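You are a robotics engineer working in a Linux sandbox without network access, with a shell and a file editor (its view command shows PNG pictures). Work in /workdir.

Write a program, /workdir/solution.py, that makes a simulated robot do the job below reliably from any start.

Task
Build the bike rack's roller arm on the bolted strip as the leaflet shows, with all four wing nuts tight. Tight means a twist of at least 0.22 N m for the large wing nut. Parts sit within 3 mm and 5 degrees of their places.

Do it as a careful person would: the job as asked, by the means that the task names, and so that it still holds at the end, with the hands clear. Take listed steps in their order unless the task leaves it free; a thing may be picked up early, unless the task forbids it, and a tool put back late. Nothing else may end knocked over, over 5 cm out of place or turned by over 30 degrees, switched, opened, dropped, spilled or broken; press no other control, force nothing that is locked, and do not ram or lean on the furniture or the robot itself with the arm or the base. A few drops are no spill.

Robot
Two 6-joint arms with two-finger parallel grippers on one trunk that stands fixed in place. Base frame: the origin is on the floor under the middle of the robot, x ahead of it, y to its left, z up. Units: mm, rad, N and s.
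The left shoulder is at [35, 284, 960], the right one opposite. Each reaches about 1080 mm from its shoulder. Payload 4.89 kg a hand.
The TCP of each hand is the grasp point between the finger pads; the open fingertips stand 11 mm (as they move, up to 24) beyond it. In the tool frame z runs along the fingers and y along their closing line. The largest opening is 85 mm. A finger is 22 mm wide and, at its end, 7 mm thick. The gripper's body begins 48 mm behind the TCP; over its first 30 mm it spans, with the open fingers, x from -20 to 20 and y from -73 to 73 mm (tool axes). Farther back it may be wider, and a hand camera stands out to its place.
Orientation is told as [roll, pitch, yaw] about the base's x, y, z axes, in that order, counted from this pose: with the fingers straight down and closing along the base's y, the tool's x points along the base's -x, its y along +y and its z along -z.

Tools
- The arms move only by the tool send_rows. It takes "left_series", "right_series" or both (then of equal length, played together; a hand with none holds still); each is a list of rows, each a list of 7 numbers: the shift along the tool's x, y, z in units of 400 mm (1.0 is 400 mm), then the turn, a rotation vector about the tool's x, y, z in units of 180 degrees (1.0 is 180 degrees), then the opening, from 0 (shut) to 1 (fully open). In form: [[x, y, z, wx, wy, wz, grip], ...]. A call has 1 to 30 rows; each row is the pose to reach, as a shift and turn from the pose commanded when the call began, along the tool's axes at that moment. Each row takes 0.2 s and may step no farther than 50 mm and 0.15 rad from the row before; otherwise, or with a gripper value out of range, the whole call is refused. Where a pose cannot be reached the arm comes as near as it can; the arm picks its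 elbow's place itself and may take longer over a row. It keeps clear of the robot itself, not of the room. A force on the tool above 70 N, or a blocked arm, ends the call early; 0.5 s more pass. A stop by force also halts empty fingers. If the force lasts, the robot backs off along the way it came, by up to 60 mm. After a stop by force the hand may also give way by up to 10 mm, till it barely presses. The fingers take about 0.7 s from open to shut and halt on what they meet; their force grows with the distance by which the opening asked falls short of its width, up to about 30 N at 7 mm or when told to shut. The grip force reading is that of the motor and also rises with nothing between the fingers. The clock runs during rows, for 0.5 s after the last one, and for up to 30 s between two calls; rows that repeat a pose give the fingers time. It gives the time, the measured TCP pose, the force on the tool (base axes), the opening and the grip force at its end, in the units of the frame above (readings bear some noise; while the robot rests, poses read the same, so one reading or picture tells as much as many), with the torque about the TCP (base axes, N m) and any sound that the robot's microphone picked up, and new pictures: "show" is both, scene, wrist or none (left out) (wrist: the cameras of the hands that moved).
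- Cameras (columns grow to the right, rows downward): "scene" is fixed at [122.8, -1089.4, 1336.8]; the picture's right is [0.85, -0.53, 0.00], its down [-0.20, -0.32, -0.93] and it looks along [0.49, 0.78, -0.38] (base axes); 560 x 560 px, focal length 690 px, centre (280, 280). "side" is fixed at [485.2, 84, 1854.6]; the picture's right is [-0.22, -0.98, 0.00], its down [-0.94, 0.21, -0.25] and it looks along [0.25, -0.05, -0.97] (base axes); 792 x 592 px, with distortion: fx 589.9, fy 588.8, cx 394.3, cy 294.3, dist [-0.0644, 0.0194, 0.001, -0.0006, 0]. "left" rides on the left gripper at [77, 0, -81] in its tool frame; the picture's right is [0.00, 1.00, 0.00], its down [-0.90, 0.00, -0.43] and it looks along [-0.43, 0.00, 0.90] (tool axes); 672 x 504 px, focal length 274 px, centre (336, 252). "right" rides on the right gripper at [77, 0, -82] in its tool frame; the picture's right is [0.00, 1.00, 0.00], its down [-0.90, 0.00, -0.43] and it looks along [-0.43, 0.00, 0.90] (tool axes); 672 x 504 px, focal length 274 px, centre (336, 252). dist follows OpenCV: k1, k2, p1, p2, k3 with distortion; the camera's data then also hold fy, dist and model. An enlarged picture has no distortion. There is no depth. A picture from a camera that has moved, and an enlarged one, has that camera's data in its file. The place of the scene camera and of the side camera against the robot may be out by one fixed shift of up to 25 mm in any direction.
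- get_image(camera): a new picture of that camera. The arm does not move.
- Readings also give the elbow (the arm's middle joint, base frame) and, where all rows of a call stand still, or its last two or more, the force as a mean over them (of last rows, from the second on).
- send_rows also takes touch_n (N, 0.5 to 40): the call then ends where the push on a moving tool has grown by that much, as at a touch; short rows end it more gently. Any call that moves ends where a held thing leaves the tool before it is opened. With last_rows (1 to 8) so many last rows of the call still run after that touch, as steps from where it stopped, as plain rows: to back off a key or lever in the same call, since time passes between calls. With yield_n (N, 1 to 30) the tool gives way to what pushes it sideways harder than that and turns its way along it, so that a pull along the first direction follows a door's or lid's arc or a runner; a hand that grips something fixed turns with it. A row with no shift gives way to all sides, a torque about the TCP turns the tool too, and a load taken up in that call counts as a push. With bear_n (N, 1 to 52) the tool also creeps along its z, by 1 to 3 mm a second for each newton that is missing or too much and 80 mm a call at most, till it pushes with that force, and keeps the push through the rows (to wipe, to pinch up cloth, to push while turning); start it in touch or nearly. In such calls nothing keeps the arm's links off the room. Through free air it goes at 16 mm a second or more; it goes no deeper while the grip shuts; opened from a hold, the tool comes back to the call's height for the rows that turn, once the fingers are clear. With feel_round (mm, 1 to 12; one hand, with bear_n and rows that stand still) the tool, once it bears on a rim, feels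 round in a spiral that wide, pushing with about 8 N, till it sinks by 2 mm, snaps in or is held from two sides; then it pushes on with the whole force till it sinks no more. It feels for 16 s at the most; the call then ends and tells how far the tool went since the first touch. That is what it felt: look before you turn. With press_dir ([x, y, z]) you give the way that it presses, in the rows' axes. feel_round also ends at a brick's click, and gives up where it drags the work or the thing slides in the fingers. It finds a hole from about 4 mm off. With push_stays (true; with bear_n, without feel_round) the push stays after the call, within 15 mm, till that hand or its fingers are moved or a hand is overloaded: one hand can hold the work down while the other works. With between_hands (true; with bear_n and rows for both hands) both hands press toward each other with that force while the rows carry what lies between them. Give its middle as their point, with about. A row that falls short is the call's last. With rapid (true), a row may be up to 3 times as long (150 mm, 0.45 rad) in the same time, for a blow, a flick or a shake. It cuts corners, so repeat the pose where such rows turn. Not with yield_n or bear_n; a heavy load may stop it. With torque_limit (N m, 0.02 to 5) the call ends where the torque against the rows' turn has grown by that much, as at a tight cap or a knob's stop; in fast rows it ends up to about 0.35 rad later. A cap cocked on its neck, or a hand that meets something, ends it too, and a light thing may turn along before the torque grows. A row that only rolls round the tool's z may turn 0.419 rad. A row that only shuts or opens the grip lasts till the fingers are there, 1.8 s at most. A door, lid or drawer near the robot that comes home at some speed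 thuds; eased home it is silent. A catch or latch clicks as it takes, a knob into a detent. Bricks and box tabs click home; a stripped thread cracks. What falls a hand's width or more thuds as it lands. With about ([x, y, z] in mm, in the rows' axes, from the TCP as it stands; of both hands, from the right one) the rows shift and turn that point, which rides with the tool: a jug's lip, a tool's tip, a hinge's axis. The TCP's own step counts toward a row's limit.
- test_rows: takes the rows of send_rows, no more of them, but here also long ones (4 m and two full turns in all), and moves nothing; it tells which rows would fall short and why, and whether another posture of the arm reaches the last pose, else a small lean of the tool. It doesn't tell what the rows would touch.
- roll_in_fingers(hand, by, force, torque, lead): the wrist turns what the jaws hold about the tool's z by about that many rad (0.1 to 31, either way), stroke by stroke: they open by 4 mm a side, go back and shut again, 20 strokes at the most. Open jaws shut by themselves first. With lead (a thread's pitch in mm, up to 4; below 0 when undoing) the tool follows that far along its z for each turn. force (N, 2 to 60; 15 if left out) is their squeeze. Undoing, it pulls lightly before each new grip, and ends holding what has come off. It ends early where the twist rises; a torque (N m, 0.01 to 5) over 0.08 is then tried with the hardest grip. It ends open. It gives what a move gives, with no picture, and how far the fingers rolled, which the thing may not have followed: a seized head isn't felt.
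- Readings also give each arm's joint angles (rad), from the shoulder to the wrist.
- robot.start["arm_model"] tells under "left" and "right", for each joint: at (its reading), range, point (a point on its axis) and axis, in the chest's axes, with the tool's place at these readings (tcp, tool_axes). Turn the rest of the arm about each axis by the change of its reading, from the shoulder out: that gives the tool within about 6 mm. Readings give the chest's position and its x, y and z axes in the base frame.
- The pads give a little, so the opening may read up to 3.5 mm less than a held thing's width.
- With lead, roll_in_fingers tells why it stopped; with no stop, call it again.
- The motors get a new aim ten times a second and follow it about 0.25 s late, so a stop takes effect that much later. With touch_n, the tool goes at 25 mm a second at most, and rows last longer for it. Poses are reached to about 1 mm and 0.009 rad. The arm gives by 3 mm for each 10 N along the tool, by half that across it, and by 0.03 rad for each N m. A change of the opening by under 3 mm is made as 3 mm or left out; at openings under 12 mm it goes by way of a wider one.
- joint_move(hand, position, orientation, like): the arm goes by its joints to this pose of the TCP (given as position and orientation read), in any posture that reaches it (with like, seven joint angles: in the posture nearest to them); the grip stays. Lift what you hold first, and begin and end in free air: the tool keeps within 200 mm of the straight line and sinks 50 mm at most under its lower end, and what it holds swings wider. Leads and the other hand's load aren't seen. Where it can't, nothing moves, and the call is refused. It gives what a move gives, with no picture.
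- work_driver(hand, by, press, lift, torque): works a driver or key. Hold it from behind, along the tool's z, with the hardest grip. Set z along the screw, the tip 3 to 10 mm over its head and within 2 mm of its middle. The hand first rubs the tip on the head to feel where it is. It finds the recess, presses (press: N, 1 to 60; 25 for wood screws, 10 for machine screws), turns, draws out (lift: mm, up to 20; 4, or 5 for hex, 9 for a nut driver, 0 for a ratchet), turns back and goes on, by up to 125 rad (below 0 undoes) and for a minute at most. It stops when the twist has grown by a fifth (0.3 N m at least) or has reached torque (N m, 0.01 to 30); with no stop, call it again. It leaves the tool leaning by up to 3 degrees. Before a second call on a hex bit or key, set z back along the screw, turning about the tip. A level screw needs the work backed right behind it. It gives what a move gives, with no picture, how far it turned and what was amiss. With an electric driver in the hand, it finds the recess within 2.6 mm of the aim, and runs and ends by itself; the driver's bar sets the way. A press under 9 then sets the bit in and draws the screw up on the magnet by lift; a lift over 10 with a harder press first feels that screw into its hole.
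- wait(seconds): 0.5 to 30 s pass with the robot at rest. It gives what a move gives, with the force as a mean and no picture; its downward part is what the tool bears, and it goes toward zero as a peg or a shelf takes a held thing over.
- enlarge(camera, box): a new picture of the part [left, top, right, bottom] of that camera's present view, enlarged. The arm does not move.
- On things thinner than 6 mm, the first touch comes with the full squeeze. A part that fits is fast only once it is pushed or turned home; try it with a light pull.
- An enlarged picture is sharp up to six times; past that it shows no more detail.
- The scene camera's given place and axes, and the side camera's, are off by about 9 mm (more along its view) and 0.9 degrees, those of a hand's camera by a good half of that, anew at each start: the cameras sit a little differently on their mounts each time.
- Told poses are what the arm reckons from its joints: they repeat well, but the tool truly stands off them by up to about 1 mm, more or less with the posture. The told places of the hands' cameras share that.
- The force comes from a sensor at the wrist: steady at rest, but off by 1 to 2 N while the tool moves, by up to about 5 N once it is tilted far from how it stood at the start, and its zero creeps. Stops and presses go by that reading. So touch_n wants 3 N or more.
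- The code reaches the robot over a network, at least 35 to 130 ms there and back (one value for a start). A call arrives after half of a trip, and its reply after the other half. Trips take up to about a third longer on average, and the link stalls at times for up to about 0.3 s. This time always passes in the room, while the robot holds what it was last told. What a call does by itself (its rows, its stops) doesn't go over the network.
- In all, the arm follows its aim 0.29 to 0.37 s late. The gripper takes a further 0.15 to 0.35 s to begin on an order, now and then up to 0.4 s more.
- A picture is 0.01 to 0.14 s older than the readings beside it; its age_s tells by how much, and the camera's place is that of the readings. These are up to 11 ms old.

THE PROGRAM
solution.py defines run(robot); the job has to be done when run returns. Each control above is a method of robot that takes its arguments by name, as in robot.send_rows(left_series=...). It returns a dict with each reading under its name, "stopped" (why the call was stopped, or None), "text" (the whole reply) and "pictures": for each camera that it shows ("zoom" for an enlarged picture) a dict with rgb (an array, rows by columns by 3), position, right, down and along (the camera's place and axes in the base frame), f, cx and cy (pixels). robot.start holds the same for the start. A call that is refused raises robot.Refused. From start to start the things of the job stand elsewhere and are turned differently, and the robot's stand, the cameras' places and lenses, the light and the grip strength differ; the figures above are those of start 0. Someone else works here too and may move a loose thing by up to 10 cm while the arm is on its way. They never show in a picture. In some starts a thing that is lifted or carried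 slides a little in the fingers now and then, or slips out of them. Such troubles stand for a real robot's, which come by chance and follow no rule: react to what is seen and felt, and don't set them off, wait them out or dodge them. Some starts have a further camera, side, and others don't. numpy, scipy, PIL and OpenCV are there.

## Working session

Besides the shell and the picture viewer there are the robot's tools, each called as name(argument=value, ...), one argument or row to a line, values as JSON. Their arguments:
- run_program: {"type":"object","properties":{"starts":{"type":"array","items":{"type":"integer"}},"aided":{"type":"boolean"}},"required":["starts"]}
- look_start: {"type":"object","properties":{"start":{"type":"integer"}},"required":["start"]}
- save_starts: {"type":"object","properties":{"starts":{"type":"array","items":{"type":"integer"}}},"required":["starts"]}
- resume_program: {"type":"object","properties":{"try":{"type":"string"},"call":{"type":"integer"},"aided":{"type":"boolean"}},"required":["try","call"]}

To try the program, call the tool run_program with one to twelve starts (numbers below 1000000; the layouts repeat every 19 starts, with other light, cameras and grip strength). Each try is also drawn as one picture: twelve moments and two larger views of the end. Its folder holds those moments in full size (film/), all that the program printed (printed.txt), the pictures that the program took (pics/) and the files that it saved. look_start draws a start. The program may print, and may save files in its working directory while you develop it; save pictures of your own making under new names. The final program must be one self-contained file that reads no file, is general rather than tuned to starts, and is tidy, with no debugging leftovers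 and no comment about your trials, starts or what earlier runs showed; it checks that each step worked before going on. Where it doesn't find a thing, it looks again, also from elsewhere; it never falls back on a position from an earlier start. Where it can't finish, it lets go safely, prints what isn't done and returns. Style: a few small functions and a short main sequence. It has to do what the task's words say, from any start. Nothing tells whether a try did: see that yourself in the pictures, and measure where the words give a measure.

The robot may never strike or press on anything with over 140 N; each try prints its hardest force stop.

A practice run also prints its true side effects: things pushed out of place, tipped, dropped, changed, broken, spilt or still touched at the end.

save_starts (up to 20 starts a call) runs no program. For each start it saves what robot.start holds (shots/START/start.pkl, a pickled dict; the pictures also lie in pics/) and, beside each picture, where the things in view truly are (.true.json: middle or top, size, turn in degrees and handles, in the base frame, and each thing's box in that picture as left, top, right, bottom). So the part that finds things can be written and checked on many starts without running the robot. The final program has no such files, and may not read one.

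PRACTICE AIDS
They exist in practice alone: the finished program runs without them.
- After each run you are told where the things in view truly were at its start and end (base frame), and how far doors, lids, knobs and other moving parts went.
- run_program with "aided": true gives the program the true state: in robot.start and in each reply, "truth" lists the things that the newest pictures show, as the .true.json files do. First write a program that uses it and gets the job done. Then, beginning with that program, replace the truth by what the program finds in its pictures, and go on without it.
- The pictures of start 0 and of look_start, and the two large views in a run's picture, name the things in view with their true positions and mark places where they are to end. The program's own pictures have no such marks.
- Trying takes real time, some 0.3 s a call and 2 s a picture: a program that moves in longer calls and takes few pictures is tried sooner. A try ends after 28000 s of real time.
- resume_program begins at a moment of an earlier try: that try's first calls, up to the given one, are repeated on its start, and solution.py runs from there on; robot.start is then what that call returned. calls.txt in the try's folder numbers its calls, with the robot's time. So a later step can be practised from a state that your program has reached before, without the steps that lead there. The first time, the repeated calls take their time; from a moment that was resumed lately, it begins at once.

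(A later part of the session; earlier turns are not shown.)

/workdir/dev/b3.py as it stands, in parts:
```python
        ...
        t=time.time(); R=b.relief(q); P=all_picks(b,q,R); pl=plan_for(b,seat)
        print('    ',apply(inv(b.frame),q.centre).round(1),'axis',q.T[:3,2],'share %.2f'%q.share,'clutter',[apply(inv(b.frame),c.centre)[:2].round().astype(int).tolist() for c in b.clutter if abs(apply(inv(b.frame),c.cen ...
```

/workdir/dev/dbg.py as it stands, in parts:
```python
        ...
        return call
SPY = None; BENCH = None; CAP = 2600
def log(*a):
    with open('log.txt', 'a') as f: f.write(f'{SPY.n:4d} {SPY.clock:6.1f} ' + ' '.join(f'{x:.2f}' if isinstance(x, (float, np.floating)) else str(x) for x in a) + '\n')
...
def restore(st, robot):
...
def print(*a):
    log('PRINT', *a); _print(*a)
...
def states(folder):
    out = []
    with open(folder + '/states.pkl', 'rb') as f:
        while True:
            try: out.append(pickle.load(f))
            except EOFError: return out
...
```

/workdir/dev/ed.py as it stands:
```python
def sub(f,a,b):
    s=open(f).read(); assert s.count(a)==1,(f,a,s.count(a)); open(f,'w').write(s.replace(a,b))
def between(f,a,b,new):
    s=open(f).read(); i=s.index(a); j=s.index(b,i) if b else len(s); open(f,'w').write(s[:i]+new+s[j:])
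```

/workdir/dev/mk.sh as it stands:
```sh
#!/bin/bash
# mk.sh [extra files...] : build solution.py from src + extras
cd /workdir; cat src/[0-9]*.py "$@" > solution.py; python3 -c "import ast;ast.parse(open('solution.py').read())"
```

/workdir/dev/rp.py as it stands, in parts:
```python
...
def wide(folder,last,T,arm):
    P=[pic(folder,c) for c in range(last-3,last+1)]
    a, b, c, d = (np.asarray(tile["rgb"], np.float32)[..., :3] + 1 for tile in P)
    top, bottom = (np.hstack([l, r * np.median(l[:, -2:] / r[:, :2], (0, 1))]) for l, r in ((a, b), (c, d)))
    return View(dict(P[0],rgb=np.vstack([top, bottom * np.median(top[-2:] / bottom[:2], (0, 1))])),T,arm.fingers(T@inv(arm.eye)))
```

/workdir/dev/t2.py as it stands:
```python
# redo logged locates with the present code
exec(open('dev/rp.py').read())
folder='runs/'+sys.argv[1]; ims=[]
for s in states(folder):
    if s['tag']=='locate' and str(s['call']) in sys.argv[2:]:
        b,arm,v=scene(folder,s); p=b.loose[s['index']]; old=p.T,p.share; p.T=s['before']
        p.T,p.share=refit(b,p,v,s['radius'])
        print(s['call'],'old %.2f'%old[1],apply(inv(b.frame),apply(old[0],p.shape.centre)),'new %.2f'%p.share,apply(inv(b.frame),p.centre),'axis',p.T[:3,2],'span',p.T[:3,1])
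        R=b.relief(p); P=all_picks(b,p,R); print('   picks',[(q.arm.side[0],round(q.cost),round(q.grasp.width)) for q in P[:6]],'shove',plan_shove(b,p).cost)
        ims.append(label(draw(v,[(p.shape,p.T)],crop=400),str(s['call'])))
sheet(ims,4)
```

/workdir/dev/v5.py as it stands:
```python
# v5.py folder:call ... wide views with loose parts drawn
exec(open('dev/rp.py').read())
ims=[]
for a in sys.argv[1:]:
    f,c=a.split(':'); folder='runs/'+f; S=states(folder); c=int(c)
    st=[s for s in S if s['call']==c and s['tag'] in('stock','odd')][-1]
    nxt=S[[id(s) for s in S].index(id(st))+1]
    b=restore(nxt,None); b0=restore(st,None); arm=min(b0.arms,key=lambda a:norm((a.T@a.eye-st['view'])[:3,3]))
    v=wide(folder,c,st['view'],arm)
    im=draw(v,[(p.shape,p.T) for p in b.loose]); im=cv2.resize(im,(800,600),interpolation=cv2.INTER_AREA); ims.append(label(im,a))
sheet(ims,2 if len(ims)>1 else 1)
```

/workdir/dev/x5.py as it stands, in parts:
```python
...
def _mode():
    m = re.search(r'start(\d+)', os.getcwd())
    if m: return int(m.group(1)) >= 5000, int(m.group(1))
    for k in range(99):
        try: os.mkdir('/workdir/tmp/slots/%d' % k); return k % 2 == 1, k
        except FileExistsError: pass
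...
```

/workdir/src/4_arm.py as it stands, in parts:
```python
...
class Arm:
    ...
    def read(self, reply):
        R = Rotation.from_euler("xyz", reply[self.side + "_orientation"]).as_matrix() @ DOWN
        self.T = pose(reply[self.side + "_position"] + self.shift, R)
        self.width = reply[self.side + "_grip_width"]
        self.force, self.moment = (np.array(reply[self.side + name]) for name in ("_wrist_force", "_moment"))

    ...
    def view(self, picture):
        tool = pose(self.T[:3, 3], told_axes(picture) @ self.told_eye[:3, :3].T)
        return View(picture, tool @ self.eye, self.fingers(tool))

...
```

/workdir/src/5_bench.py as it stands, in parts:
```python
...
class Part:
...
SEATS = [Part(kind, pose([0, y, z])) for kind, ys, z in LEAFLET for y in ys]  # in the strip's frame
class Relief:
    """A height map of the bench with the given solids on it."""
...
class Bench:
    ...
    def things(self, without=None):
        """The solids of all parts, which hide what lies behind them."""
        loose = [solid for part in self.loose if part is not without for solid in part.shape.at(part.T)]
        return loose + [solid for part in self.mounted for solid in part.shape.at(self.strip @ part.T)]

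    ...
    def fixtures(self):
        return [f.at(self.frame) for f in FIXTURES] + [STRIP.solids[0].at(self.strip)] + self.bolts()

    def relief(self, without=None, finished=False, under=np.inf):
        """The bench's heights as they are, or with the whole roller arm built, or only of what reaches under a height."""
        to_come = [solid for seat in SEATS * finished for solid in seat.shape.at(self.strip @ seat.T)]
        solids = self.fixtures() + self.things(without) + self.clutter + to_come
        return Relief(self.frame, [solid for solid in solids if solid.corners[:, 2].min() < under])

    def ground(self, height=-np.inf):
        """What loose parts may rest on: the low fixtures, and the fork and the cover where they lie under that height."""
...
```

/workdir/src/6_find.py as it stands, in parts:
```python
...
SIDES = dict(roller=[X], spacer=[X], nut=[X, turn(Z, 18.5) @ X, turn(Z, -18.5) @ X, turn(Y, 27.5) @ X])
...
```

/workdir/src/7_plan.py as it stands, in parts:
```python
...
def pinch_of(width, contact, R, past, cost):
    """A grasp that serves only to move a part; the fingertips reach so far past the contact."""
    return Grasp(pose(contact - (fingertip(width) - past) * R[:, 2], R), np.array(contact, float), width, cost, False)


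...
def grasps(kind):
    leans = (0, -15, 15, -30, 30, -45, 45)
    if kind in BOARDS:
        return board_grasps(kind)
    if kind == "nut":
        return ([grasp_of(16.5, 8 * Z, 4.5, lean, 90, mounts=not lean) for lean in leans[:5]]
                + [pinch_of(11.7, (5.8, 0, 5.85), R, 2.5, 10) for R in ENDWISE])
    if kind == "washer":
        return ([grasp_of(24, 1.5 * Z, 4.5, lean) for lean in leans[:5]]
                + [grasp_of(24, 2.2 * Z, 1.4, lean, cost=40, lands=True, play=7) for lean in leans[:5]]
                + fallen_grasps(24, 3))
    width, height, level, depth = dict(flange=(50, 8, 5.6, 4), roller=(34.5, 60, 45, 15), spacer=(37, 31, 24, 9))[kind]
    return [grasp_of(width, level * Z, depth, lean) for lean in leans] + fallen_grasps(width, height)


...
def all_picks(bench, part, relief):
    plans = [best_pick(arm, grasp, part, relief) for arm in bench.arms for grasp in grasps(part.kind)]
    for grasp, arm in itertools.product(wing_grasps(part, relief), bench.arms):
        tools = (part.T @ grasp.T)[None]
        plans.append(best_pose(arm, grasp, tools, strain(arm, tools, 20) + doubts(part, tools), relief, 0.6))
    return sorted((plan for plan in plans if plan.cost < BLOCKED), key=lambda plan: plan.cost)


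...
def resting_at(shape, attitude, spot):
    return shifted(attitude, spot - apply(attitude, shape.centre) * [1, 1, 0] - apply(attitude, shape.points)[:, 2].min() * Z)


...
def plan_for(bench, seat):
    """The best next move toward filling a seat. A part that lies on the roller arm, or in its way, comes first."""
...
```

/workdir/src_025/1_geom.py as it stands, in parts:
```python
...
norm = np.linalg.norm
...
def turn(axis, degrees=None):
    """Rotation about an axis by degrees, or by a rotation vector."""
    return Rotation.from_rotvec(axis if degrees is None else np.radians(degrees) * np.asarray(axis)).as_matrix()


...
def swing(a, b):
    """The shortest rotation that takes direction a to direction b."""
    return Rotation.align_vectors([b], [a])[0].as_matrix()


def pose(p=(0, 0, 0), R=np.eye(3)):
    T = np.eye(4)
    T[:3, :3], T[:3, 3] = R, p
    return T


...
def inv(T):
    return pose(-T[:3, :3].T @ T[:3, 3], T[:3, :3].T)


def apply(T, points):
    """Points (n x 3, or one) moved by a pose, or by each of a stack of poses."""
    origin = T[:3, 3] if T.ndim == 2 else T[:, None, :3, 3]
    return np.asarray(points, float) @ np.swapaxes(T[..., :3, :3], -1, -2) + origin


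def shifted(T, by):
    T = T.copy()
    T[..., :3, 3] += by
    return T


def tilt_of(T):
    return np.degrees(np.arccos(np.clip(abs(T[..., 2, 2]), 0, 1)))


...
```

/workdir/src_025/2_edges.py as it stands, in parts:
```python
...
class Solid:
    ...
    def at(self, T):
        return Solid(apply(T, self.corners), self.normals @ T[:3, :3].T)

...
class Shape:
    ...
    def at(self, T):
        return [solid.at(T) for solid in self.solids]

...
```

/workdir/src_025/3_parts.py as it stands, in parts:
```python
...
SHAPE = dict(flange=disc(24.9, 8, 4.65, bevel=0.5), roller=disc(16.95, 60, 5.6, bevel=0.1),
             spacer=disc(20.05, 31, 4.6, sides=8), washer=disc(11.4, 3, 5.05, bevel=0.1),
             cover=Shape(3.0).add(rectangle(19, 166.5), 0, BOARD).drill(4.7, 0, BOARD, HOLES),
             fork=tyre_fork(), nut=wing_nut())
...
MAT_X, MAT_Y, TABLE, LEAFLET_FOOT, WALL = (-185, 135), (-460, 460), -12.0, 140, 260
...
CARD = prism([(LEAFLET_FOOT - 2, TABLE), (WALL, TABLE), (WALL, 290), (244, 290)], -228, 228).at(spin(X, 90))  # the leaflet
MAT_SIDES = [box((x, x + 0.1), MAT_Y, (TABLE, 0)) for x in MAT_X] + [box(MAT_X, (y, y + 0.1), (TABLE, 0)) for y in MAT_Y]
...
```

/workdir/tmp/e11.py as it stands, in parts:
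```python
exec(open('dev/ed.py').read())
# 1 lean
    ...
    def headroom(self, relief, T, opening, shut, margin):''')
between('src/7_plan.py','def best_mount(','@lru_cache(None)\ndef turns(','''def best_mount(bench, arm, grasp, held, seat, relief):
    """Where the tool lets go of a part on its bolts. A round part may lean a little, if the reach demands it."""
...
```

View /workdir/tmp/s1.png

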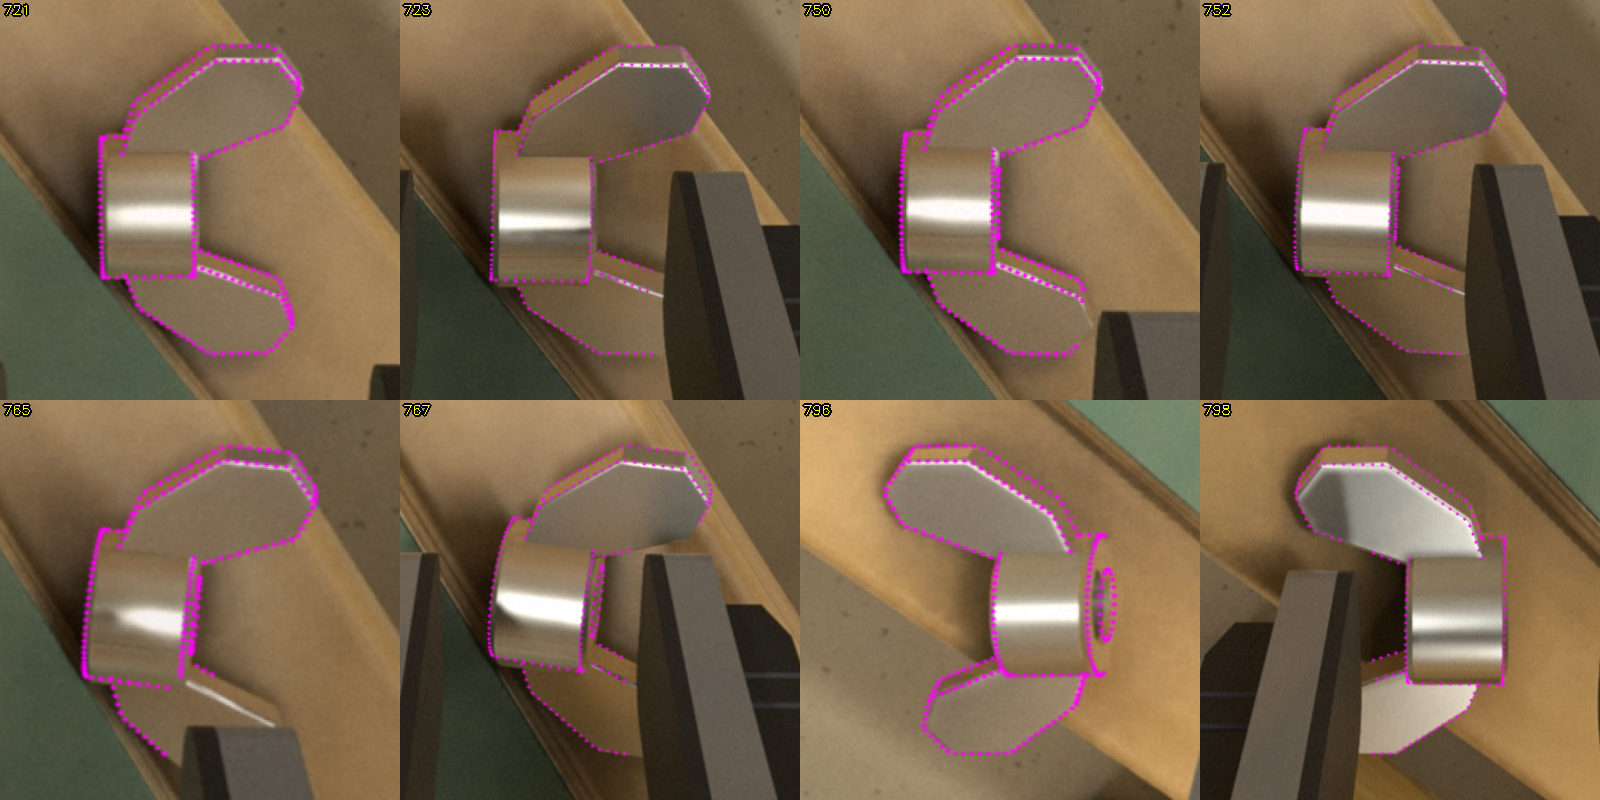

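```bash
cd /workdir; cat > dev/t3.py <<'E'
# coverage for nuts on the table strip in front of / beside the mat
exec(open('dev/rp.py').read())
S=[s for s in states('runs/'+sys.argv[1]) if s['tag']=='fill']; rng=np.random.default_rng(0); out=[]
for rep in range(int(sys.argv[2])):
    b=restore(S[17],None); b.loose=[]; G=b.ground(); k=rng.integers(5); up=([Z]+SIDES['nut'])[k]; yaw=rng.uniform(0,360)
    T=resting_at(SHAPE['nut'],pose(R=turn(Z,yaw)@swing(up,Z)),apply(b.frame,[-230,rng.uniform(-400,400),TABLE]))
    x=apply(inv(b.frame),apply(T,SHAPE['nut'].points)); low=x[x[:,2]<0]; T=shifted(T,(MAT_X[0]-low[:,0].max()-rng.uniform(0,5))*X)
    p=Part('nut',T,0.7); b.loose=[p]; P=all_picks(b,p,b.relief(p))
    out.append((k,round(yaw),round(P[0].cost) if P else 'NONE',round(P[0].grasp.width) if P else 0))
for k in range(5): print(k,sorted(o[1:] for o in out if o[0]==k))
print('none',sum(o[2]=='NONE' for o in out),len(out))
E
export OMP_NUM_THREADS=1; timeout 250 python3 dev/t3.py 025_start125 100
python3 - <<'E'
exec(open('dev/ed.py').read())
sub('src/7_plan.py','''                + [pinch_of(11.7, (5.8, 0, 5.85), R, 2.5, 10) for R in ENDWISE])''','''                + [pinch_of(11.7, turn(Z, roll) @ (5.8, -roll / 3, 5.85), turn(Z, roll) @ R, past, cost + abs(roll))
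                   for R in ENDWISE for roll in (0, -18.5, 18.5) for past, cost in ((2.5, 10), (1.4, 50))])''')
E
timeout 250 python3 dev/t3.py 025_start125 100;  timeout 500 python3 dev/t2.py 025_start125 723
```

```text
0 [(26, 0, 40), (32, 1, 40), (104, 0, 16), (115, 1, 40), (138, 3, 40), (142, 2, 40), (183, 1, 40), (200, 1, 40), (202, 1, 40), (214, 1, 40), (241, 1, 40), (264, 0, 16), (311, 1, 40)]
1 [(9, 15, 40), (81, 16, 12), (129, 16, 12), (140, 18, 12), (175, 17, 12), (205, 18, 12), (228, 16, 12), (234, 16, 12), (240, 12, 12), (283, 10, 12), (288, 25, 12), (296, 27, 12), (296, 29, 12), (311, 31, 12), (329, 24, 40), (342, 31, 12)]
0 [(26, 0, 40), (32, 1, 40), (104, 0, 16), (115, 1, 40), (138, 3, 40), (142, 2, 40), (183, 1, 40), (200, 1, 40), (202, 1, 40), (214, 1, 40), (241, 1, 40), (264, 0, 16), (311, 1, 40)]
1 [(9, 15, 40), (81, 16, 12), (129, 16, 12), (140, 18, 12), (175, 17, 12), (205, 18, 12), (228, 16, 12), (234, 16, 12), (240, 12, 12), (283, 10, 12), (288, 25, 12), (296, 27, 12), (296, 29, 12), (311, 31, 12), (329, 24, 40), (342, 31, 12)]
2 [(32, 64, 12), (41, 62, 12), (41, 69, 12), (46, 69, 12), (82, 18, 12), (111, 19, 12), (126, 35, 12), (146, 46, 12), (146, 48, 12), (150, 46, 12), (159, 47, 40), (176, 26, 40), (208, 22, 12), (208, 24, 12), (226, 24, 12), (236, 23, 12), (241, 24, 12), (246, 24, 12), (253, 27, 12), (264, 24, 12), (268, 25, 12), (271, 25, 12), (278, 25, 12), (288, 23, 12), (297, 27, 40), (311, 26, 40), (334, 25, 40), (339, 25, 40)]
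3 [(1, 48, 12), (4, 39, 40), (5, 40, 40), (14, 24, 40), (27, 26, 40), (31, 26, 40), (49, 25, 40), (63, 26, 40), (70, 27, 40), (81, 24, 12), (108, 24, 12), (108, 25, 12), (122, 24, 12), (124, 24, 12), (153, 24, 12), (180, 21, 12), (184, 20, 12), (207, 34, 12), (211, 35, 12), (261, 33, 12), (281, 18, 12), (293, 17, 12), (301, 33, 12), (334, 49, 12), (340, 64, 12)]
4 [(6, 1, 40), (21, 24, 12), (63, 23, 12), (97, 25, 12), (114, 25, 12), (131, 41, 12), (179, 20, 40), (196, 24, 40), (211, 85, 12), (220, 87, 12), (243, 23, 12), (269, 24, 12), (271, 24, 12), (287, 23, 12), (289, 23, 12), (316, 25, 12), (345, 16, 40), (356, 0, 40)]
none 0 100
723 old 0.68 [-198.7  -415.71    2.43] new 0.81 [-197.47 -414.23   -3.94] axis [-0.78  0.62  0.01] span [ 0.59  0.75 -0.31]
   picks [('r', 75, 12), ('r', 77, 12), ('r', 123, 12), ('r', 125, 12)] shove infTraceback (most recent call last):
  File "/workdir/dev/t3.py", line 10, in <module>
    for k in range(5): print(k,sorted(o[1:] for o in out if o[0]==k))
                               ~~~~~~^^^^^^^^^^^^^^^^^^^^^^^^^^^^^^^
TypeError: '<' not supported between instances of 'str' and 'int'
```

```bash
cd /workdir; grep -v "roll \|shut\|settle" runs/025_start6018/log.txt | awk '/seat 8/{f=1} f' | cut -c1-200 | tail -70
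```

```text
 177  484.4 odd 45.6s fork
 182  517.3 stock 0.8s lacks ['fork'] clutter 15 co0.94 wa0.90 wa0.89 wa0.85 wa0.81 nu0.76 nu0.81 nu0.61 sp0.79 nu0.67 sp0.90/26
 182  517.3 odd 32.9s fork
 187  550.4 stock 2.0s lacks ['fork'] clutter 16 co0.94 wa0.90 wa0.89 wa0.85 wa0.81 nu0.77 nu0.81 nu0.61 sp0.83 nu0.67 sp0.90/26
 187  550.4 odd 11.1s fork
 192  566.5 stock 3.1s lacks ['fork'] clutter 17 co0.94 wa0.90 wa0.89 wa0.85 wa0.81 nu0.77 nu0.81 nu0.61 sp0.83 nu0.67 sp0.90/26
 192  566.5 odd 10.5s fork
 198  589.8 stock 2.6s lacks ['fork'] clutter 17 co0.94 wa0.90 wa0.89 wa0.85 wa0.81 nu0.77 nu0.81 nu0.61 sp0.83 nu0.67 sp0.90/26
 198  589.8 odd 34.2s fork
 204  629.8 stock 3.0s lacks ['fork'] clutter 14 co0.94 wa0.90 wa0.89 wa0.89 wa0.95 nu0.77 nu0.81 nu0.75 sp0.94 nu0.72 sp0.90/26
 204  629.8 odd 6.3s fork
 204  629.8 PRINT Trying again: no fork can be taken.
 210  649.7 stock 4.1s lacks ['fork'] clutter 14 co0.94 wa0.90 wa0.89 wa0.89 wa0.95 nu0.77 nu0.81 nu0.75 sp0.94 nu0.72 sp0.90/26
 210  649.7 odd 36.5s fork
 216  690.0 stock 2.7s lacks ['fork'] clutter 18 co0.94 wa0.90 wa0.90 wa0.89 wa0.95 nu0.77 nu0.81 nu0.75 sp0.94 nu0.72 sp0.90/26
 216  690.0 odd 9.1s fork
 221  705.8 stock 3.0s lacks ['fork'] clutter 18 co0.94 wa0.90 wa0.90 wa0.89 wa0.95 nu0.77 nu0.81 nu0.75 sp0.94 nu0.72 sp0.90/26
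 221  705.8 odd 37.9s fork
 226  738.5 stock 0.4s lacks ['fork'] clutter 17 co0.94 wa0.90 wa0.90 wa0.89 wa0.95 nu0.77 nu0.81 nu0.75 sp0.94 nu0.72 sp0.90/26
 226  738.5 odd 32.0s fork
 232  778.9 stock 2.5s lacks ['fork'] clutter 18 co0.94 wa0.90 wa0.90 wa0.89 wa0.95 nu0.77 nu0.81 nu0.75 sp0.94 nu0.72 sp0.90/26
 232  778.9 odd 35.0s fork
 238  818.8 stock 3.2s lacks ['fork'] clutter 15 co0.94 wa0.90 wa0.90 wa0.90 wa0.96 nu0.77 nu0.81 nu0.75 sp0.94 nu0.72 sp0.90/26
 238  818.8 odd 6.0s fork
 244  838.8 stock 3.2s lacks ['fork'] clutter 14 co0.94 wa0.90 wa0.90 wa0.90 wa0.96 nu0.77 nu0.81 nu0.75 sp0.94 nu0.72 sp0.90/26
 244  838.8 odd 35.7s fork 0.70 [-10. 206.  51.] t50
 244  838.8 stock 0.2s lacks [] clutter 10 co0.94 wa0.90 wa0.90 wa0.90 wa0.96 nu0.77 nu0.81 nu0.75 sp0.94 nu0.72 sp0.90/26 fo0.70/50
 244  838.8 pick fork right cost 51 tilt 12 twist -117 open 54 grasp 21 
 248  882.6   locate fork 26 0.75 d[-0.2 -0.1  2.8] a[-0.3 -0.1  0.1] at [-10.5 205.4  54.4] r-48 e40
 249  886.4    feel touch left [-4.1  0.9 24. ] F [-1.6  1.1 -0.7] 
 250  887.5 PRINT Trying again: something is in the way of the fork.
 257  901.0 stock 0.3s lacks [] clutter 10 co0.94 wa0.90 wa0.90 wa0.90 wa0.96 nu0.77 nu0.81 nu0.75 sp0.94 nu0.72 sp0.90/26 fo0.75/50
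 257  901.0 pick fork left cost 110 tilt 74 twist 83 open 54 grasp 12 
 260  910.5   locate fork 26 0.69 d[ 0.7 -0.9  0.2] a[-1.1 -0.2  1.4] at [ -9.7 204.5  54.6] r-49 e39
 261  916.3    feel free left [0.  0.2 0.4] F [ 0.5 -2.1  0.9] 
 262  916.3   locate fork 7 0.74 d[0.1 0.4 0. ] a[ 0.8  0.3 -0.2] at [ -9.6 204.9  54.6] r-49 e40
 263  918.2   picked True w 40.90 of 40.30
 264  920.8 PRINT DROP fork [-16. 187. 194.]
 264  920.8 PRINT Trying again: dropped.
 269  926.4 stock 1.7s lacks ['fork'] clutter 13 co0.94 wa0.90 wa0.90 wa0.90 wa0.96 nu0.77 nu0.81 nu0.75 sp0.94 nu0.72 sp0.90/26
 269  926.4 odd 38.3s fork
 274  958.3 stock 1.4s lacks ['fork'] clutter 13 co0.94 wa0.90 wa0.90 wa0.90 wa0.96 nu0.77 nu0.81 nu0.75 sp0.94 nu0.72 sp0.90/26
 274  958.3 odd 35.6s fork 0.80 [-39. 177.  61.] t68
 274  958.3 stock 0.2s lacks [] clutter 10 co0.94 wa0.90 wa0.90 wa0.90 wa0.96 nu0.77 nu0.81 nu0.75 sp0.94 nu0.72 sp0.90/26 fo0.81/68
 274  958.3 pick fork right cost 72 tilt 45 twist 59 open 54 grasp 10 
 278 1001.7   locate fork 26 0.81 d[ 0.1 -0.6  1.3] a[-0.2 -0.4  0.2] at [-39.2 176.   62.1] r-65 e22
 279 1006.2    feel touch left [-5.3 -0.5 23.3] F [-1.8  1.   0. ] 
 280 1007.4 PRINT Trying again: something is in the way of the fork.
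 286 1020.0 stock 1.6s lacks ['fork'] clutter 13 co0.94 wa0.90 wa0.90 wa0.90 wa0.96 nu0.77 nu0.81 nu0.75 sp0.94 nu0.72 sp0.90/26
 286 1020.0 odd 40.7s fork
 291 1052.2 stock 2.2s lacks ['fork'] clutter 14 co0.94 wa0.90 wa0.90 wa0.90 wa0.96 nu0.77 nu0.81 nu0.75 sp0.94 nu0.72 sp0.90/26
 291 1052.2 odd 41.3s fork 0.67 [-43. 178.  56.] t54
 291 1052.2 stock 0.2s lacks [] clutter 10 co0.94 wa0.90 wa0.90 wa0.90 wa0.96 nu0.77 nu0.81 nu0.75 sp0.94 nu0.72 sp0.90/26 fo0.68/54
 291 1052.2 pick fork right cost 43 tilt 47 twist 87 open 54 grasp 2 
 295 1096.2   locate fork 26 0.79 d[ 0.5 -0.5  1.4] a[-0.  -0.9  0.3] at [-42.3 178.   56.9] r-53 e35
 296 1100.5    feel touch left [-3.5 -1.4 27.2] F [-3.9  1.5 -1.4] 
 297 1101.7 PRINT Trying again: something is in the way of the fork.
 304 1115.8 stock 0.3s lacks [] clutter 10 co0.94 wa0.90 wa0.90 wa0.90 wa0.96 nu0.77 nu0.81 nu0.75 sp0.94 nu0.72 sp0.90/26 fo0.79/55
 304 1115.8 pick fork right cost 74 tilt 16 twist -83 open 54 grasp 21 
 308 1130.0   locate fork 26 0.72 d[-1.5 -1.5 -0.2] a[0.  0.5 4.4] at [-43.8 176.4  56.7] r-53 e35
 309 1133.8    feel touch left [-2.3 -1.9 29.9] F [-1.8  0.6 -0.7] 
 310 1135.0 PRINT Trying again: something is in the way of the fork.
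 316 1147.4 stock 0.3s lacks [] clutter 10 co0.94 wa0.90 wa0.90 wa0.90 wa0.96 nu0.77 nu0.81 nu0.75 sp0.94 nu0.72 sp0.90/26 fo0.72/55
 316 1147.4 pick fork right cost 183 tilt 47 twist 93 open 54 grasp 2 
 321 1164.8   locate fork 26 0.78 d[ 0.5 -0.2  0. ] a[ 0.  -0.4  0.6] at [-43.3 176.2  56.8] r-53 e35
 322 1169.0    feel touch left [-3.3 -2.  27.9] F [-4.7  2.2  0.5] 
 323 1170.2 PRINT Trying again: something is in the way of the fork.
 323 1170.2 PRINT FAILED no fork could be put on
 323 1170.2 PRINT Not done: no fork could be put on. Still to do: fork, spacer, spacer, cover, washer, washer, washer, washer, nut, nut, nut, nut.
 326 1179.8 END
```

```bash
cd /workdir; cat > dev/t4.py <<'E'
exec(open('dev/rp.py').read())
f='runs/025_start6018'; S=states(f)
for c in (248,260,278,295,308):
    st=[s for s in S if s['call']==c][-1]; b=restore(st,None); seat=SEATS[8]; p=[p for p in b.loose if p.kind=='fork'][0]; p.misses=[]
    t=time.time(); R=b.relief(p); P=all_picks(b,p,R); pl=plan_for(b,seat); G=grasps('fork')
    print(c,[(q.arm.side[0],round(q.cost),G.index(q.grasp),round(q.grasp.width),round(tilt_of(q.tool))) for q in P[:8]],'plan %.0f'%pl.cost,pl.part and G.index(pl.grasp),'relay' if pl.goals is not None else '','%.1fs'%(time.time()-t))
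E
export OMP_NUM_THREADS=1; timeout 500 python3 dev/t4.py; grep -n "odd" runs/025_start6018/log.txt | head -4; timeout 200 python3 dev/v5.py 025_start6018:177 025_start6018:182 025_start6018:244 025_start6018:269
```

```text
248 [('l', 57, 40, 40, 7), ('l', 58, 43, 40, 7), ('l', 61, 36, 40, 17), ('l', 66, 32, 40, 25), ('l', 68, 39, 40, 17), ('l', 79, 35, 40, 25), ('r', 91, 70, 15, 62), ('l', 108, 71, 15, 62)] plan 166 34  2.5s
260 [('l', 57, 40, 40, 8), ('l', 59, 43, 40, 8), ('l', 62, 36, 40, 18), ('l', 66, 32, 40, 26), ('l', 70, 39, 40, 18), ('l', 80, 35, 40, 26), ('r', 91, 70, 15, 62), ('l', 108, 71, 15, 62)] plan 168 34  2.5s
278 [('r', 74, 57, 15, 25), ('r', 74, 55, 15, 25), ('l', 76, 55, 15, 25), ('l', 77, 54, 15, 25), ('l', 84, 70, 15, 56), ('r', 84, 70, 15, 56), ('l', 95, 58, 15, 41), ('r', 96, 58, 15, 41)] plan 390 55 relay 2.6s
295 [('r', 66, 40, 40, 11), ('l', 68, 40, 40, 11), ('l', 69, 43, 40, 11), ('r', 71, 43, 40, 11), ('r', 71, 36, 40, 21), ('l', 73, 36, 40, 21), ('r', 76, 32, 40, 29), ('l', 78, 32, 40, 29)] plan 139 32  2.9s
308 [('r', 66, 40, 40, 11), ('l', 68, 43, 40, 11), ('l', 68, 40, 40, 11), ('r', 70, 43, 40, 11), ('r', 71, 36, 40, 21), ('l', 73, 36, 40, 21), ('r', 76, 32, 40, 29), ('l', 79, 32, 40, 29)] plan 139 32  2.9s
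120: 160  368.5 odd 40.6s fork
122: 166  410.1 odd 33.9s fork
124: 171  443.1 odd 38.9s fork
126: 177  484.4 odd 45.6s fork
```

View /workdir/tmp/s1.png

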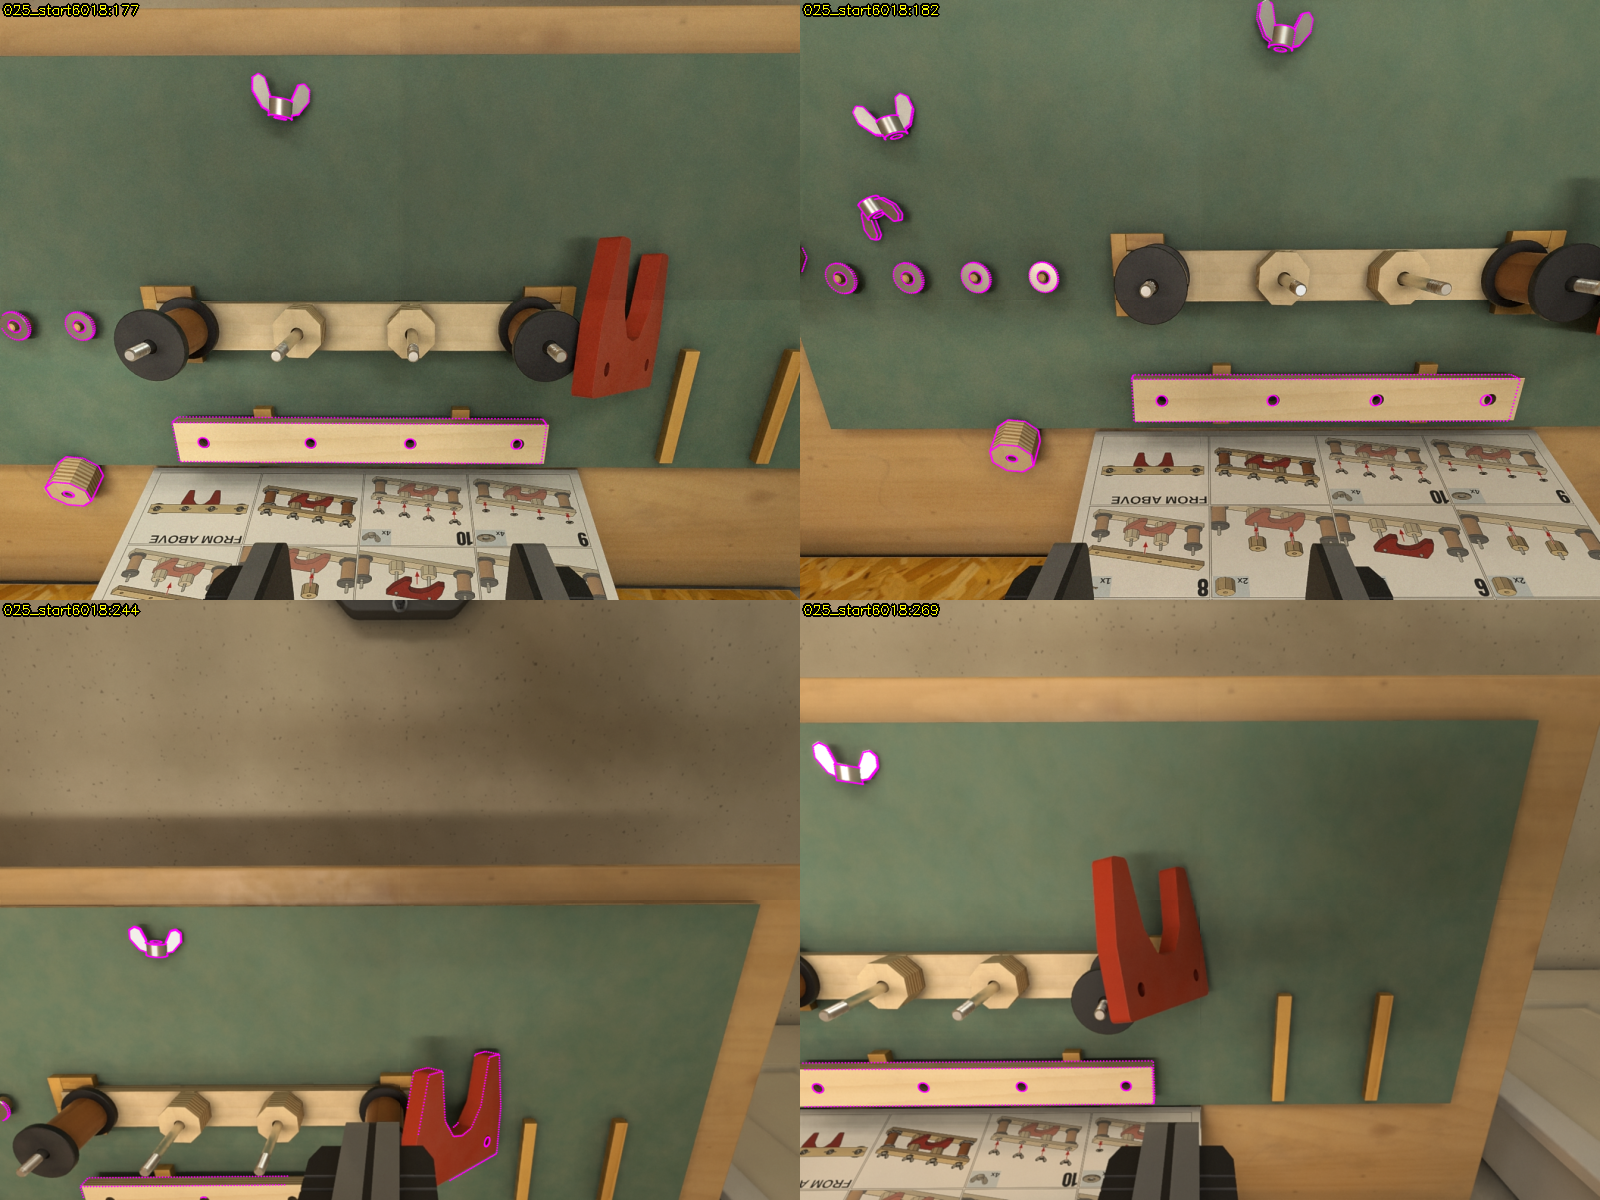

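```bash
cd /workdir; cat > dev/t5.py <<'E'
exec(open('dev/rp.py').read())
ims=[]
for f in sys.argv[1:]:
    f,*calls=f.split(':'); folder='runs/'+f
    for st in states(folder):
        if st['tag']=='odd' and SEATS[st['mounted']].kind=='fork' and (not calls or str(st['call']) in calls):
            b=restore(st,None); arm=min(b.arms,key=lambda a:norm((a.T@a.eye-st['view'])[:3,3])); v=wide(folder,st['call'],st['view'],arm)
            t=time.time(); P=sorted(fallen_boards(b,v,'fork'),key=lambda p:-p.share)
            print(f,st['call'],'%.0fs'%(time.time()-t),[('%.2f'%p.share,apply(inv(b.frame),p.centre).round().tolist(),round(tilt_of(p.T))) for p in P[:2]],flush=True)
E
export OMP_NUM_THREADS=1; (timeout 560 python3 dev/t5.py 025_start6018:160:166:171:177:187:198:204:210:244:269:274:286:291 > tmp/old5.txt &) ; sleep 3; python3 - <<'E'
exec(open('dev/ed.py').read())
between('src/6_find.py','def fallen_boards(','    guesses = [pose(spot, bench.frame[:3, :3] @ R) @ pose(-shape.centre)','''def reddest(view):
    """The line of sight to the middle of the reddest patch in a view, and how red that is."""
    light = cv2.GaussianBlur(cv2.resize(view.light, None, fx=0.125, fy=0.125, interpolation=cv2.INTER_AREA), (0, 0), 1) + 0.003
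    red = cv2.GaussianBlur(np.log(light[..., 0] / light[..., 1]), (0, 0), 2)
    middle = 8 * np.median(np.argwhere(red > 0.8 * red.max()), 0)[::-1] + 3.5
    return view.T[:3, :3] @ [*(middle - view.centre) / view.f, 1], red.max()


def fallen_boards(bench, view, kind):
    """Fits of a board that leans or stands on edge: the fork where the view is red, the cover along the strip."""
    shape, eye, known = SHAPE[kind], view.T[:3, 3], bench.fixtures() + bench.things()
    relief, ignored = Relief(bench.frame, known), known + [solid.at(bench.frame) for solid in MAT_SIDES + [CARD]]
    ray, redness = reddest(view); print('red %.2f' % redness)
    if kind == "cover":
        spots, radius, steps, least = apply(bench.frame, [(35, 0, z) for z in (20, 65, 110)]), 85, (8, 9, 1.5), 0.9
    elif redness > 1.5:
        spots, radius, steps, least = eye + np.outer(bench.frame[2, 3] + [25, 60] - eye[2], ray) / ray[2], 40, (9, 9, 4), 0.6
    else:
        return
''')
E
timeout 540 python3 dev/t5.py 025_start6018:160:166:171:177:182:187:198:204:210:244:269:274:286:291; cat tmp/old5.txt
```

```text
red 2.06
025_start6018 160 32s [('0.70', [-11.0, 205.0, 53.0], 50), ('0.31', [-10.0, 224.0, 68.0], 71)]
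red 2.16
025_start6018 166 32s [('0.27', [-13.0, 231.0, 76.0], 79)]
red 2.19
025_start6018 171 37s [('0.69', [-11.0, 205.0, 53.0], 50), ('0.69', [-11.0, 205.0, 53.0], 50)]
red 2.14
025_start6018 177 36s []
red 1.01
025_start6018 182 0s []
red 2.05
025_start6018 187 31s [('0.93', [-14.0, 195.0, 63.0], 52), ('0.93', [-21.0, 193.0, 65.0], 52)]
red 2.19
025_start6018 198 40s [('0.63', [-10.0, 204.0, 52.0], 49), ('0.53', [-13.0, 208.0, 68.0], 37)]
red 1.11
025_start6018 204 0s []
red 2.19
025_start6018 210 40s [('0.69', [-11.0, 206.0, 53.0], 50), ('0.69', [-11.0, 206.0, 53.0], 50)]
red 2.21
025_start6018 244 36s [('0.26', [-44.0, 221.0, 66.0], 79), ('0.24', [-8.0, 232.0, 77.0], 79)]
red 2.15
025_start6018 269 38s [('0.80', [-39.0, 177.0, 61.0], 68), ('0.31', [-49.0, 191.0, 78.0], 86)]
red 2.13
025_start6018 274 38s []
red 2.17
025_start6018 286 38s [('0.69', [-42.0, 179.0, 55.0], 55), ('0.44', [-3.0, 196.0, 76.0], 75)]
red 2.22
025_start6018 291 36s [('0.68', [-43.0, 178.0, 56.0], 54)]
025_start6018 160 32s [('0.21', [-13.0, 208.0, 59.0], 72)]
025_start6018 166 33s [('0.27', [-18.0, 229.0, 84.0], 79)]
025_start6018 171 33s [('0.36', [-9.0, 246.0, 69.0], 89)]
025_start6018 177 36s []
025_start6018 187 0s []
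025_start6018 198 37s []
025_start6018 204 0s []
025_start6018 210 37s [('0.37', [-8.0, 246.0, 68.0], 89)]
025_start6018 244 39s [('0.70', [-10.0, 206.0, 51.0], 50), ('0.31', [-56.0, 221.0, 72.0], 79)]
025_start6018 269 37s [('0.22', [-21.0, 205.0, 46.0], 89)]
025_start6018 274 37s [('0.80', [-39.0, 177.0, 61.0], 68), ('0.27', [-25.0, 211.0, 57.0], 83)]
025_start6018 286 36s [('0.31', [-59.0, 213.0, 73.0], 89), ('0.23', [-75.0, 201.0, 62.0], 89)]
025_start6018 291 37s [('0.67', [-43.0, 178.0, 56.0], 54)]
```

```bash
cd /workdir; sed -i "s/; print('red %.2f' % redness)//" src/6_find.py; export OMP_NUM_THREADS=1; timeout 300 python3 dev/s5.py | cut -c1-190
```

```text
021_start104 lifts 25 none
021_start5136 lifts 35 none
021_start5138 lifts 40 none
021_start5141 lifts 39 none
021_start5142 lifts 37
    633 nut w 39.80 calls 3 after 9.3 s last call 3.4 from [-181. -182.    8.] found [([53.0, 153.0, -0.0], 90, 0.71)]
    815 nut w 16.50 calls 1 after 4.6 s last call 4.6 from [-110.  123.   11.] found [([31.0, 23.0, -3.0], 64, 0.88)]
021_start5145 lifts 46
    642 washer w 24 calls 1 after 1.4 s last call 1.4 from [  -3. -260.    1.] found [([-8.0, 5.0, 0.0], 0, 0.9)]
    654 washer w 24 calls 1 after 4.1 s last call 4.1 from [ -11. -255.    1.] found [([12.0, 114.0, 108.0], 9, 0.67)]
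021_start5146 lifts 44 none
021_start95 lifts 24 none
021_start96 lifts 26
    571 nut w 39.80 calls 1 after 4.0 s last call 4.0 from [-104. -176.    8.] found [([-36.0, 9.0, -1.0], 90, 0.73)]
021_start97 lifts 27
    90 roller w 34.50 calls 1 after 1.9 s last call 1.9 from [-65.  82.  32.] found [([0.0, -1.0, 1.0], 1, 0.72)]
    135 flange w 50 calls 1 after 3.4 s last call 3.4 from [-93. 380.   4.] found [([22.0, -97.0, 0.0], 0, 0.77)]
021_start98 lifts 24 none
021_start99 lifts 25 none
024_start105 lifts 11 none
024_start108 lifts 27
    446 nut w 39.80 calls 1 after 3.9 s last call 3.9 from [ -66. -364.    8.] found [([-42.0, 112.0, -1.0], 90, 0.75)]
    569 nut w 16.50 calls 1 after 2.2 s last call 2.2 from [-124. -179.   10.] found [([-1.0, 1.0, 1.0], 1, 0.75)]
024_start109 lifts 24 none
024_start113 lifts 24 none
024_start5016 lifts 9 none
024_start5017 lifts 23
    75 roller w 34.50 calls 1 after 1.7 s last call 1.7 from [-122.  147.   32.] found [([3.0, -7.0, 1.0], 1, 0.71)]
024_start5019 lifts 15 none
024_start5020 lifts 15
    101 roller w 34.50 calls 1 after 1.9 s last call 1.9 from [-132.   80.   32.] found [([0.0, 1.0, 1.0], 1, 0.69)]
    360 fork w 40.30 calls 1 after 2.2 s last call 2.2 from [ 73. 331.  19.] found [([-10.0, 79.0, -5.0], 9, 0.83)]
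024_start5021 lifts 11 none
024_start5023 lifts 31
    340 washer w 24 calls 1 after 1.2 s last call 1.2 from [ -11. -217.    0.] found [([-6.0, -2.0, 1.0], 1, 0.84)]
024_start5025 lifts 30 none
024_start5033 lifts 10 none
025_start119 lifts 24
    467 nut w 39.80 calls 4 after 13.5 s last call 3.5 from [-128. -279.    8.] found []
025_start120 lifts 28
    23 flange w 50 calls 3 after 5.3 s last call 1.2 from [-57. 334.   4.] found [([117.0, -180.0, 0.0], 0, 0.76)]
    163 spacer w 37 calls 1 after 1.7 s last call 1.7 from [  83. -291.   16.] found [([-8.0, 9.0, -0.0], 0, 0.87)]
    418 nut w 16.50 calls 1 after 4.5 s last call 4.5 from [-124. -180.   11.] found [([44.0, 51.0, 0.0], 0, 0.77)]
025_start121 lifts 27 none
025_start122 lifts 25
    116 flange w 50 calls 1 after 1.8 s last call 1.8 from [ 77. 443.   4.] found [([-1.0, 1.0, -1.0], 2, 0.77)]
    324 nut w 39.80 calls 4 after 13.8 s last call 3.1 from [-143. -115.    8.] found [([21.0, -63.0, 3.0], 1, 0.68)]
025_start124 lifts 39
    345 nut w 11.70 calls 1 after 1.6 s last call 1.6 from [ -79. -452.    8.] found [([-1.0, 0.0, 0.0], 89, 0.73)]
    425 nut w 11.70 calls 3 after 6.2 s last call 2.5 from [ -81. -274.    8.] found [([-49.0, 23.0, 0.0], 90, 0.76)]
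    627 nut w 11.70 calls 4 after 11.4 s last call 2.8 from [-130.  174.    8.] found [([-0.0, 3.0, -0.0], 90, 0.77)]
025_start125 lifts 25
    473 nut w 39.80 calls 1 after 1.9 s last call 1.9 from [-148. -431.    8.] found [([2.0, 16.0, -0.0], 90, 0.75)]
    534 nut w 39.80 calls 1 after 2.3 s last call 2.3 from [-146. -416.    8.] found [([-52.0, 6.0, -5.0], 89, 0.55)]
025_start126 lifts 13
    125 spacer w 37 calls 1 after 3.8 s last call 3.8 from [  85. -354.   16.] found [([-26.0, 165.0, 0.0], 0, 0.84)]
    137 spacer w 37 calls 1 after 3.7 s last call 3.7 from [  59. -189.   16.] found [([-3.0, 170.0, 3.0], 89, 0.71)]
025_start129 lifts 25 none
025_start130 lifts 29
    177 fork w 40.30 calls 1 after 2.3 s last call 2.3 from [ 73. 329.  20.] found [([-5.0, -7.0, 0.0], 1, 0.85)]
    429 nut w 39.80 calls 1 after 1.7 s last call 1.7 from [ -57. -326.    8.] found [([-40.0, -18.0, -0.0], 63, 0.68)]
    605 nut w 16.50 calls 1 after 2.6 s last call 2.6 from [ -79. -280.   10.] found [([-0.0, 1.0, 1.0], 1, 0.74)]
    620 nut w 16.50 calls 1 after 4.3 s last call 4.3 from [ -79. -279.   11.] found [([19.0, 35.0, 1.0], 1, 0.75)]
025_start131 lifts 26 none
025_start6009 lifts 18
    97 roller w 34.50 calls 1 after 1.7 s last call 1.7 from [-60. 162.  32.] found [([8.0, -2.0, -2.0], 0, 0.62)]
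    167 flange w 50 calls 1 after 3.4 s last call 3.4 from [-172.  449.    4.] found [([31.0, -91.0, 0.0], 0, 0.78)]
025_start6018 lifts 10 none
```

```bash
cd /workdir; sed -i 's/if m: return int(m.group(1)) >= 5000, int(m.group(1))/if m: return 5000 <= int(m.group(1)) < 6000, int(m.group(1))/' dev/x5.py; sed -i 's/CAP = 2600/CAP = 2700/' dev/dbg.py; bash dev/mk.sh dev/dbg.py dev/x5.py dev/x6.py; python3 -m pyflakes solution.py 2>/dev/null | head; rm -rf src_026; cp -r src src_026; df -h /workdir | tail -1; du -sh runs; free -m
```

```text
/dev/vda        252G  6.7G   75G   9% /
5.0G	runs
               total        used        free      shared  buff/cache   available
Mem:            3984         363        3428          13         443        3621
Swap:              0           0           0
```

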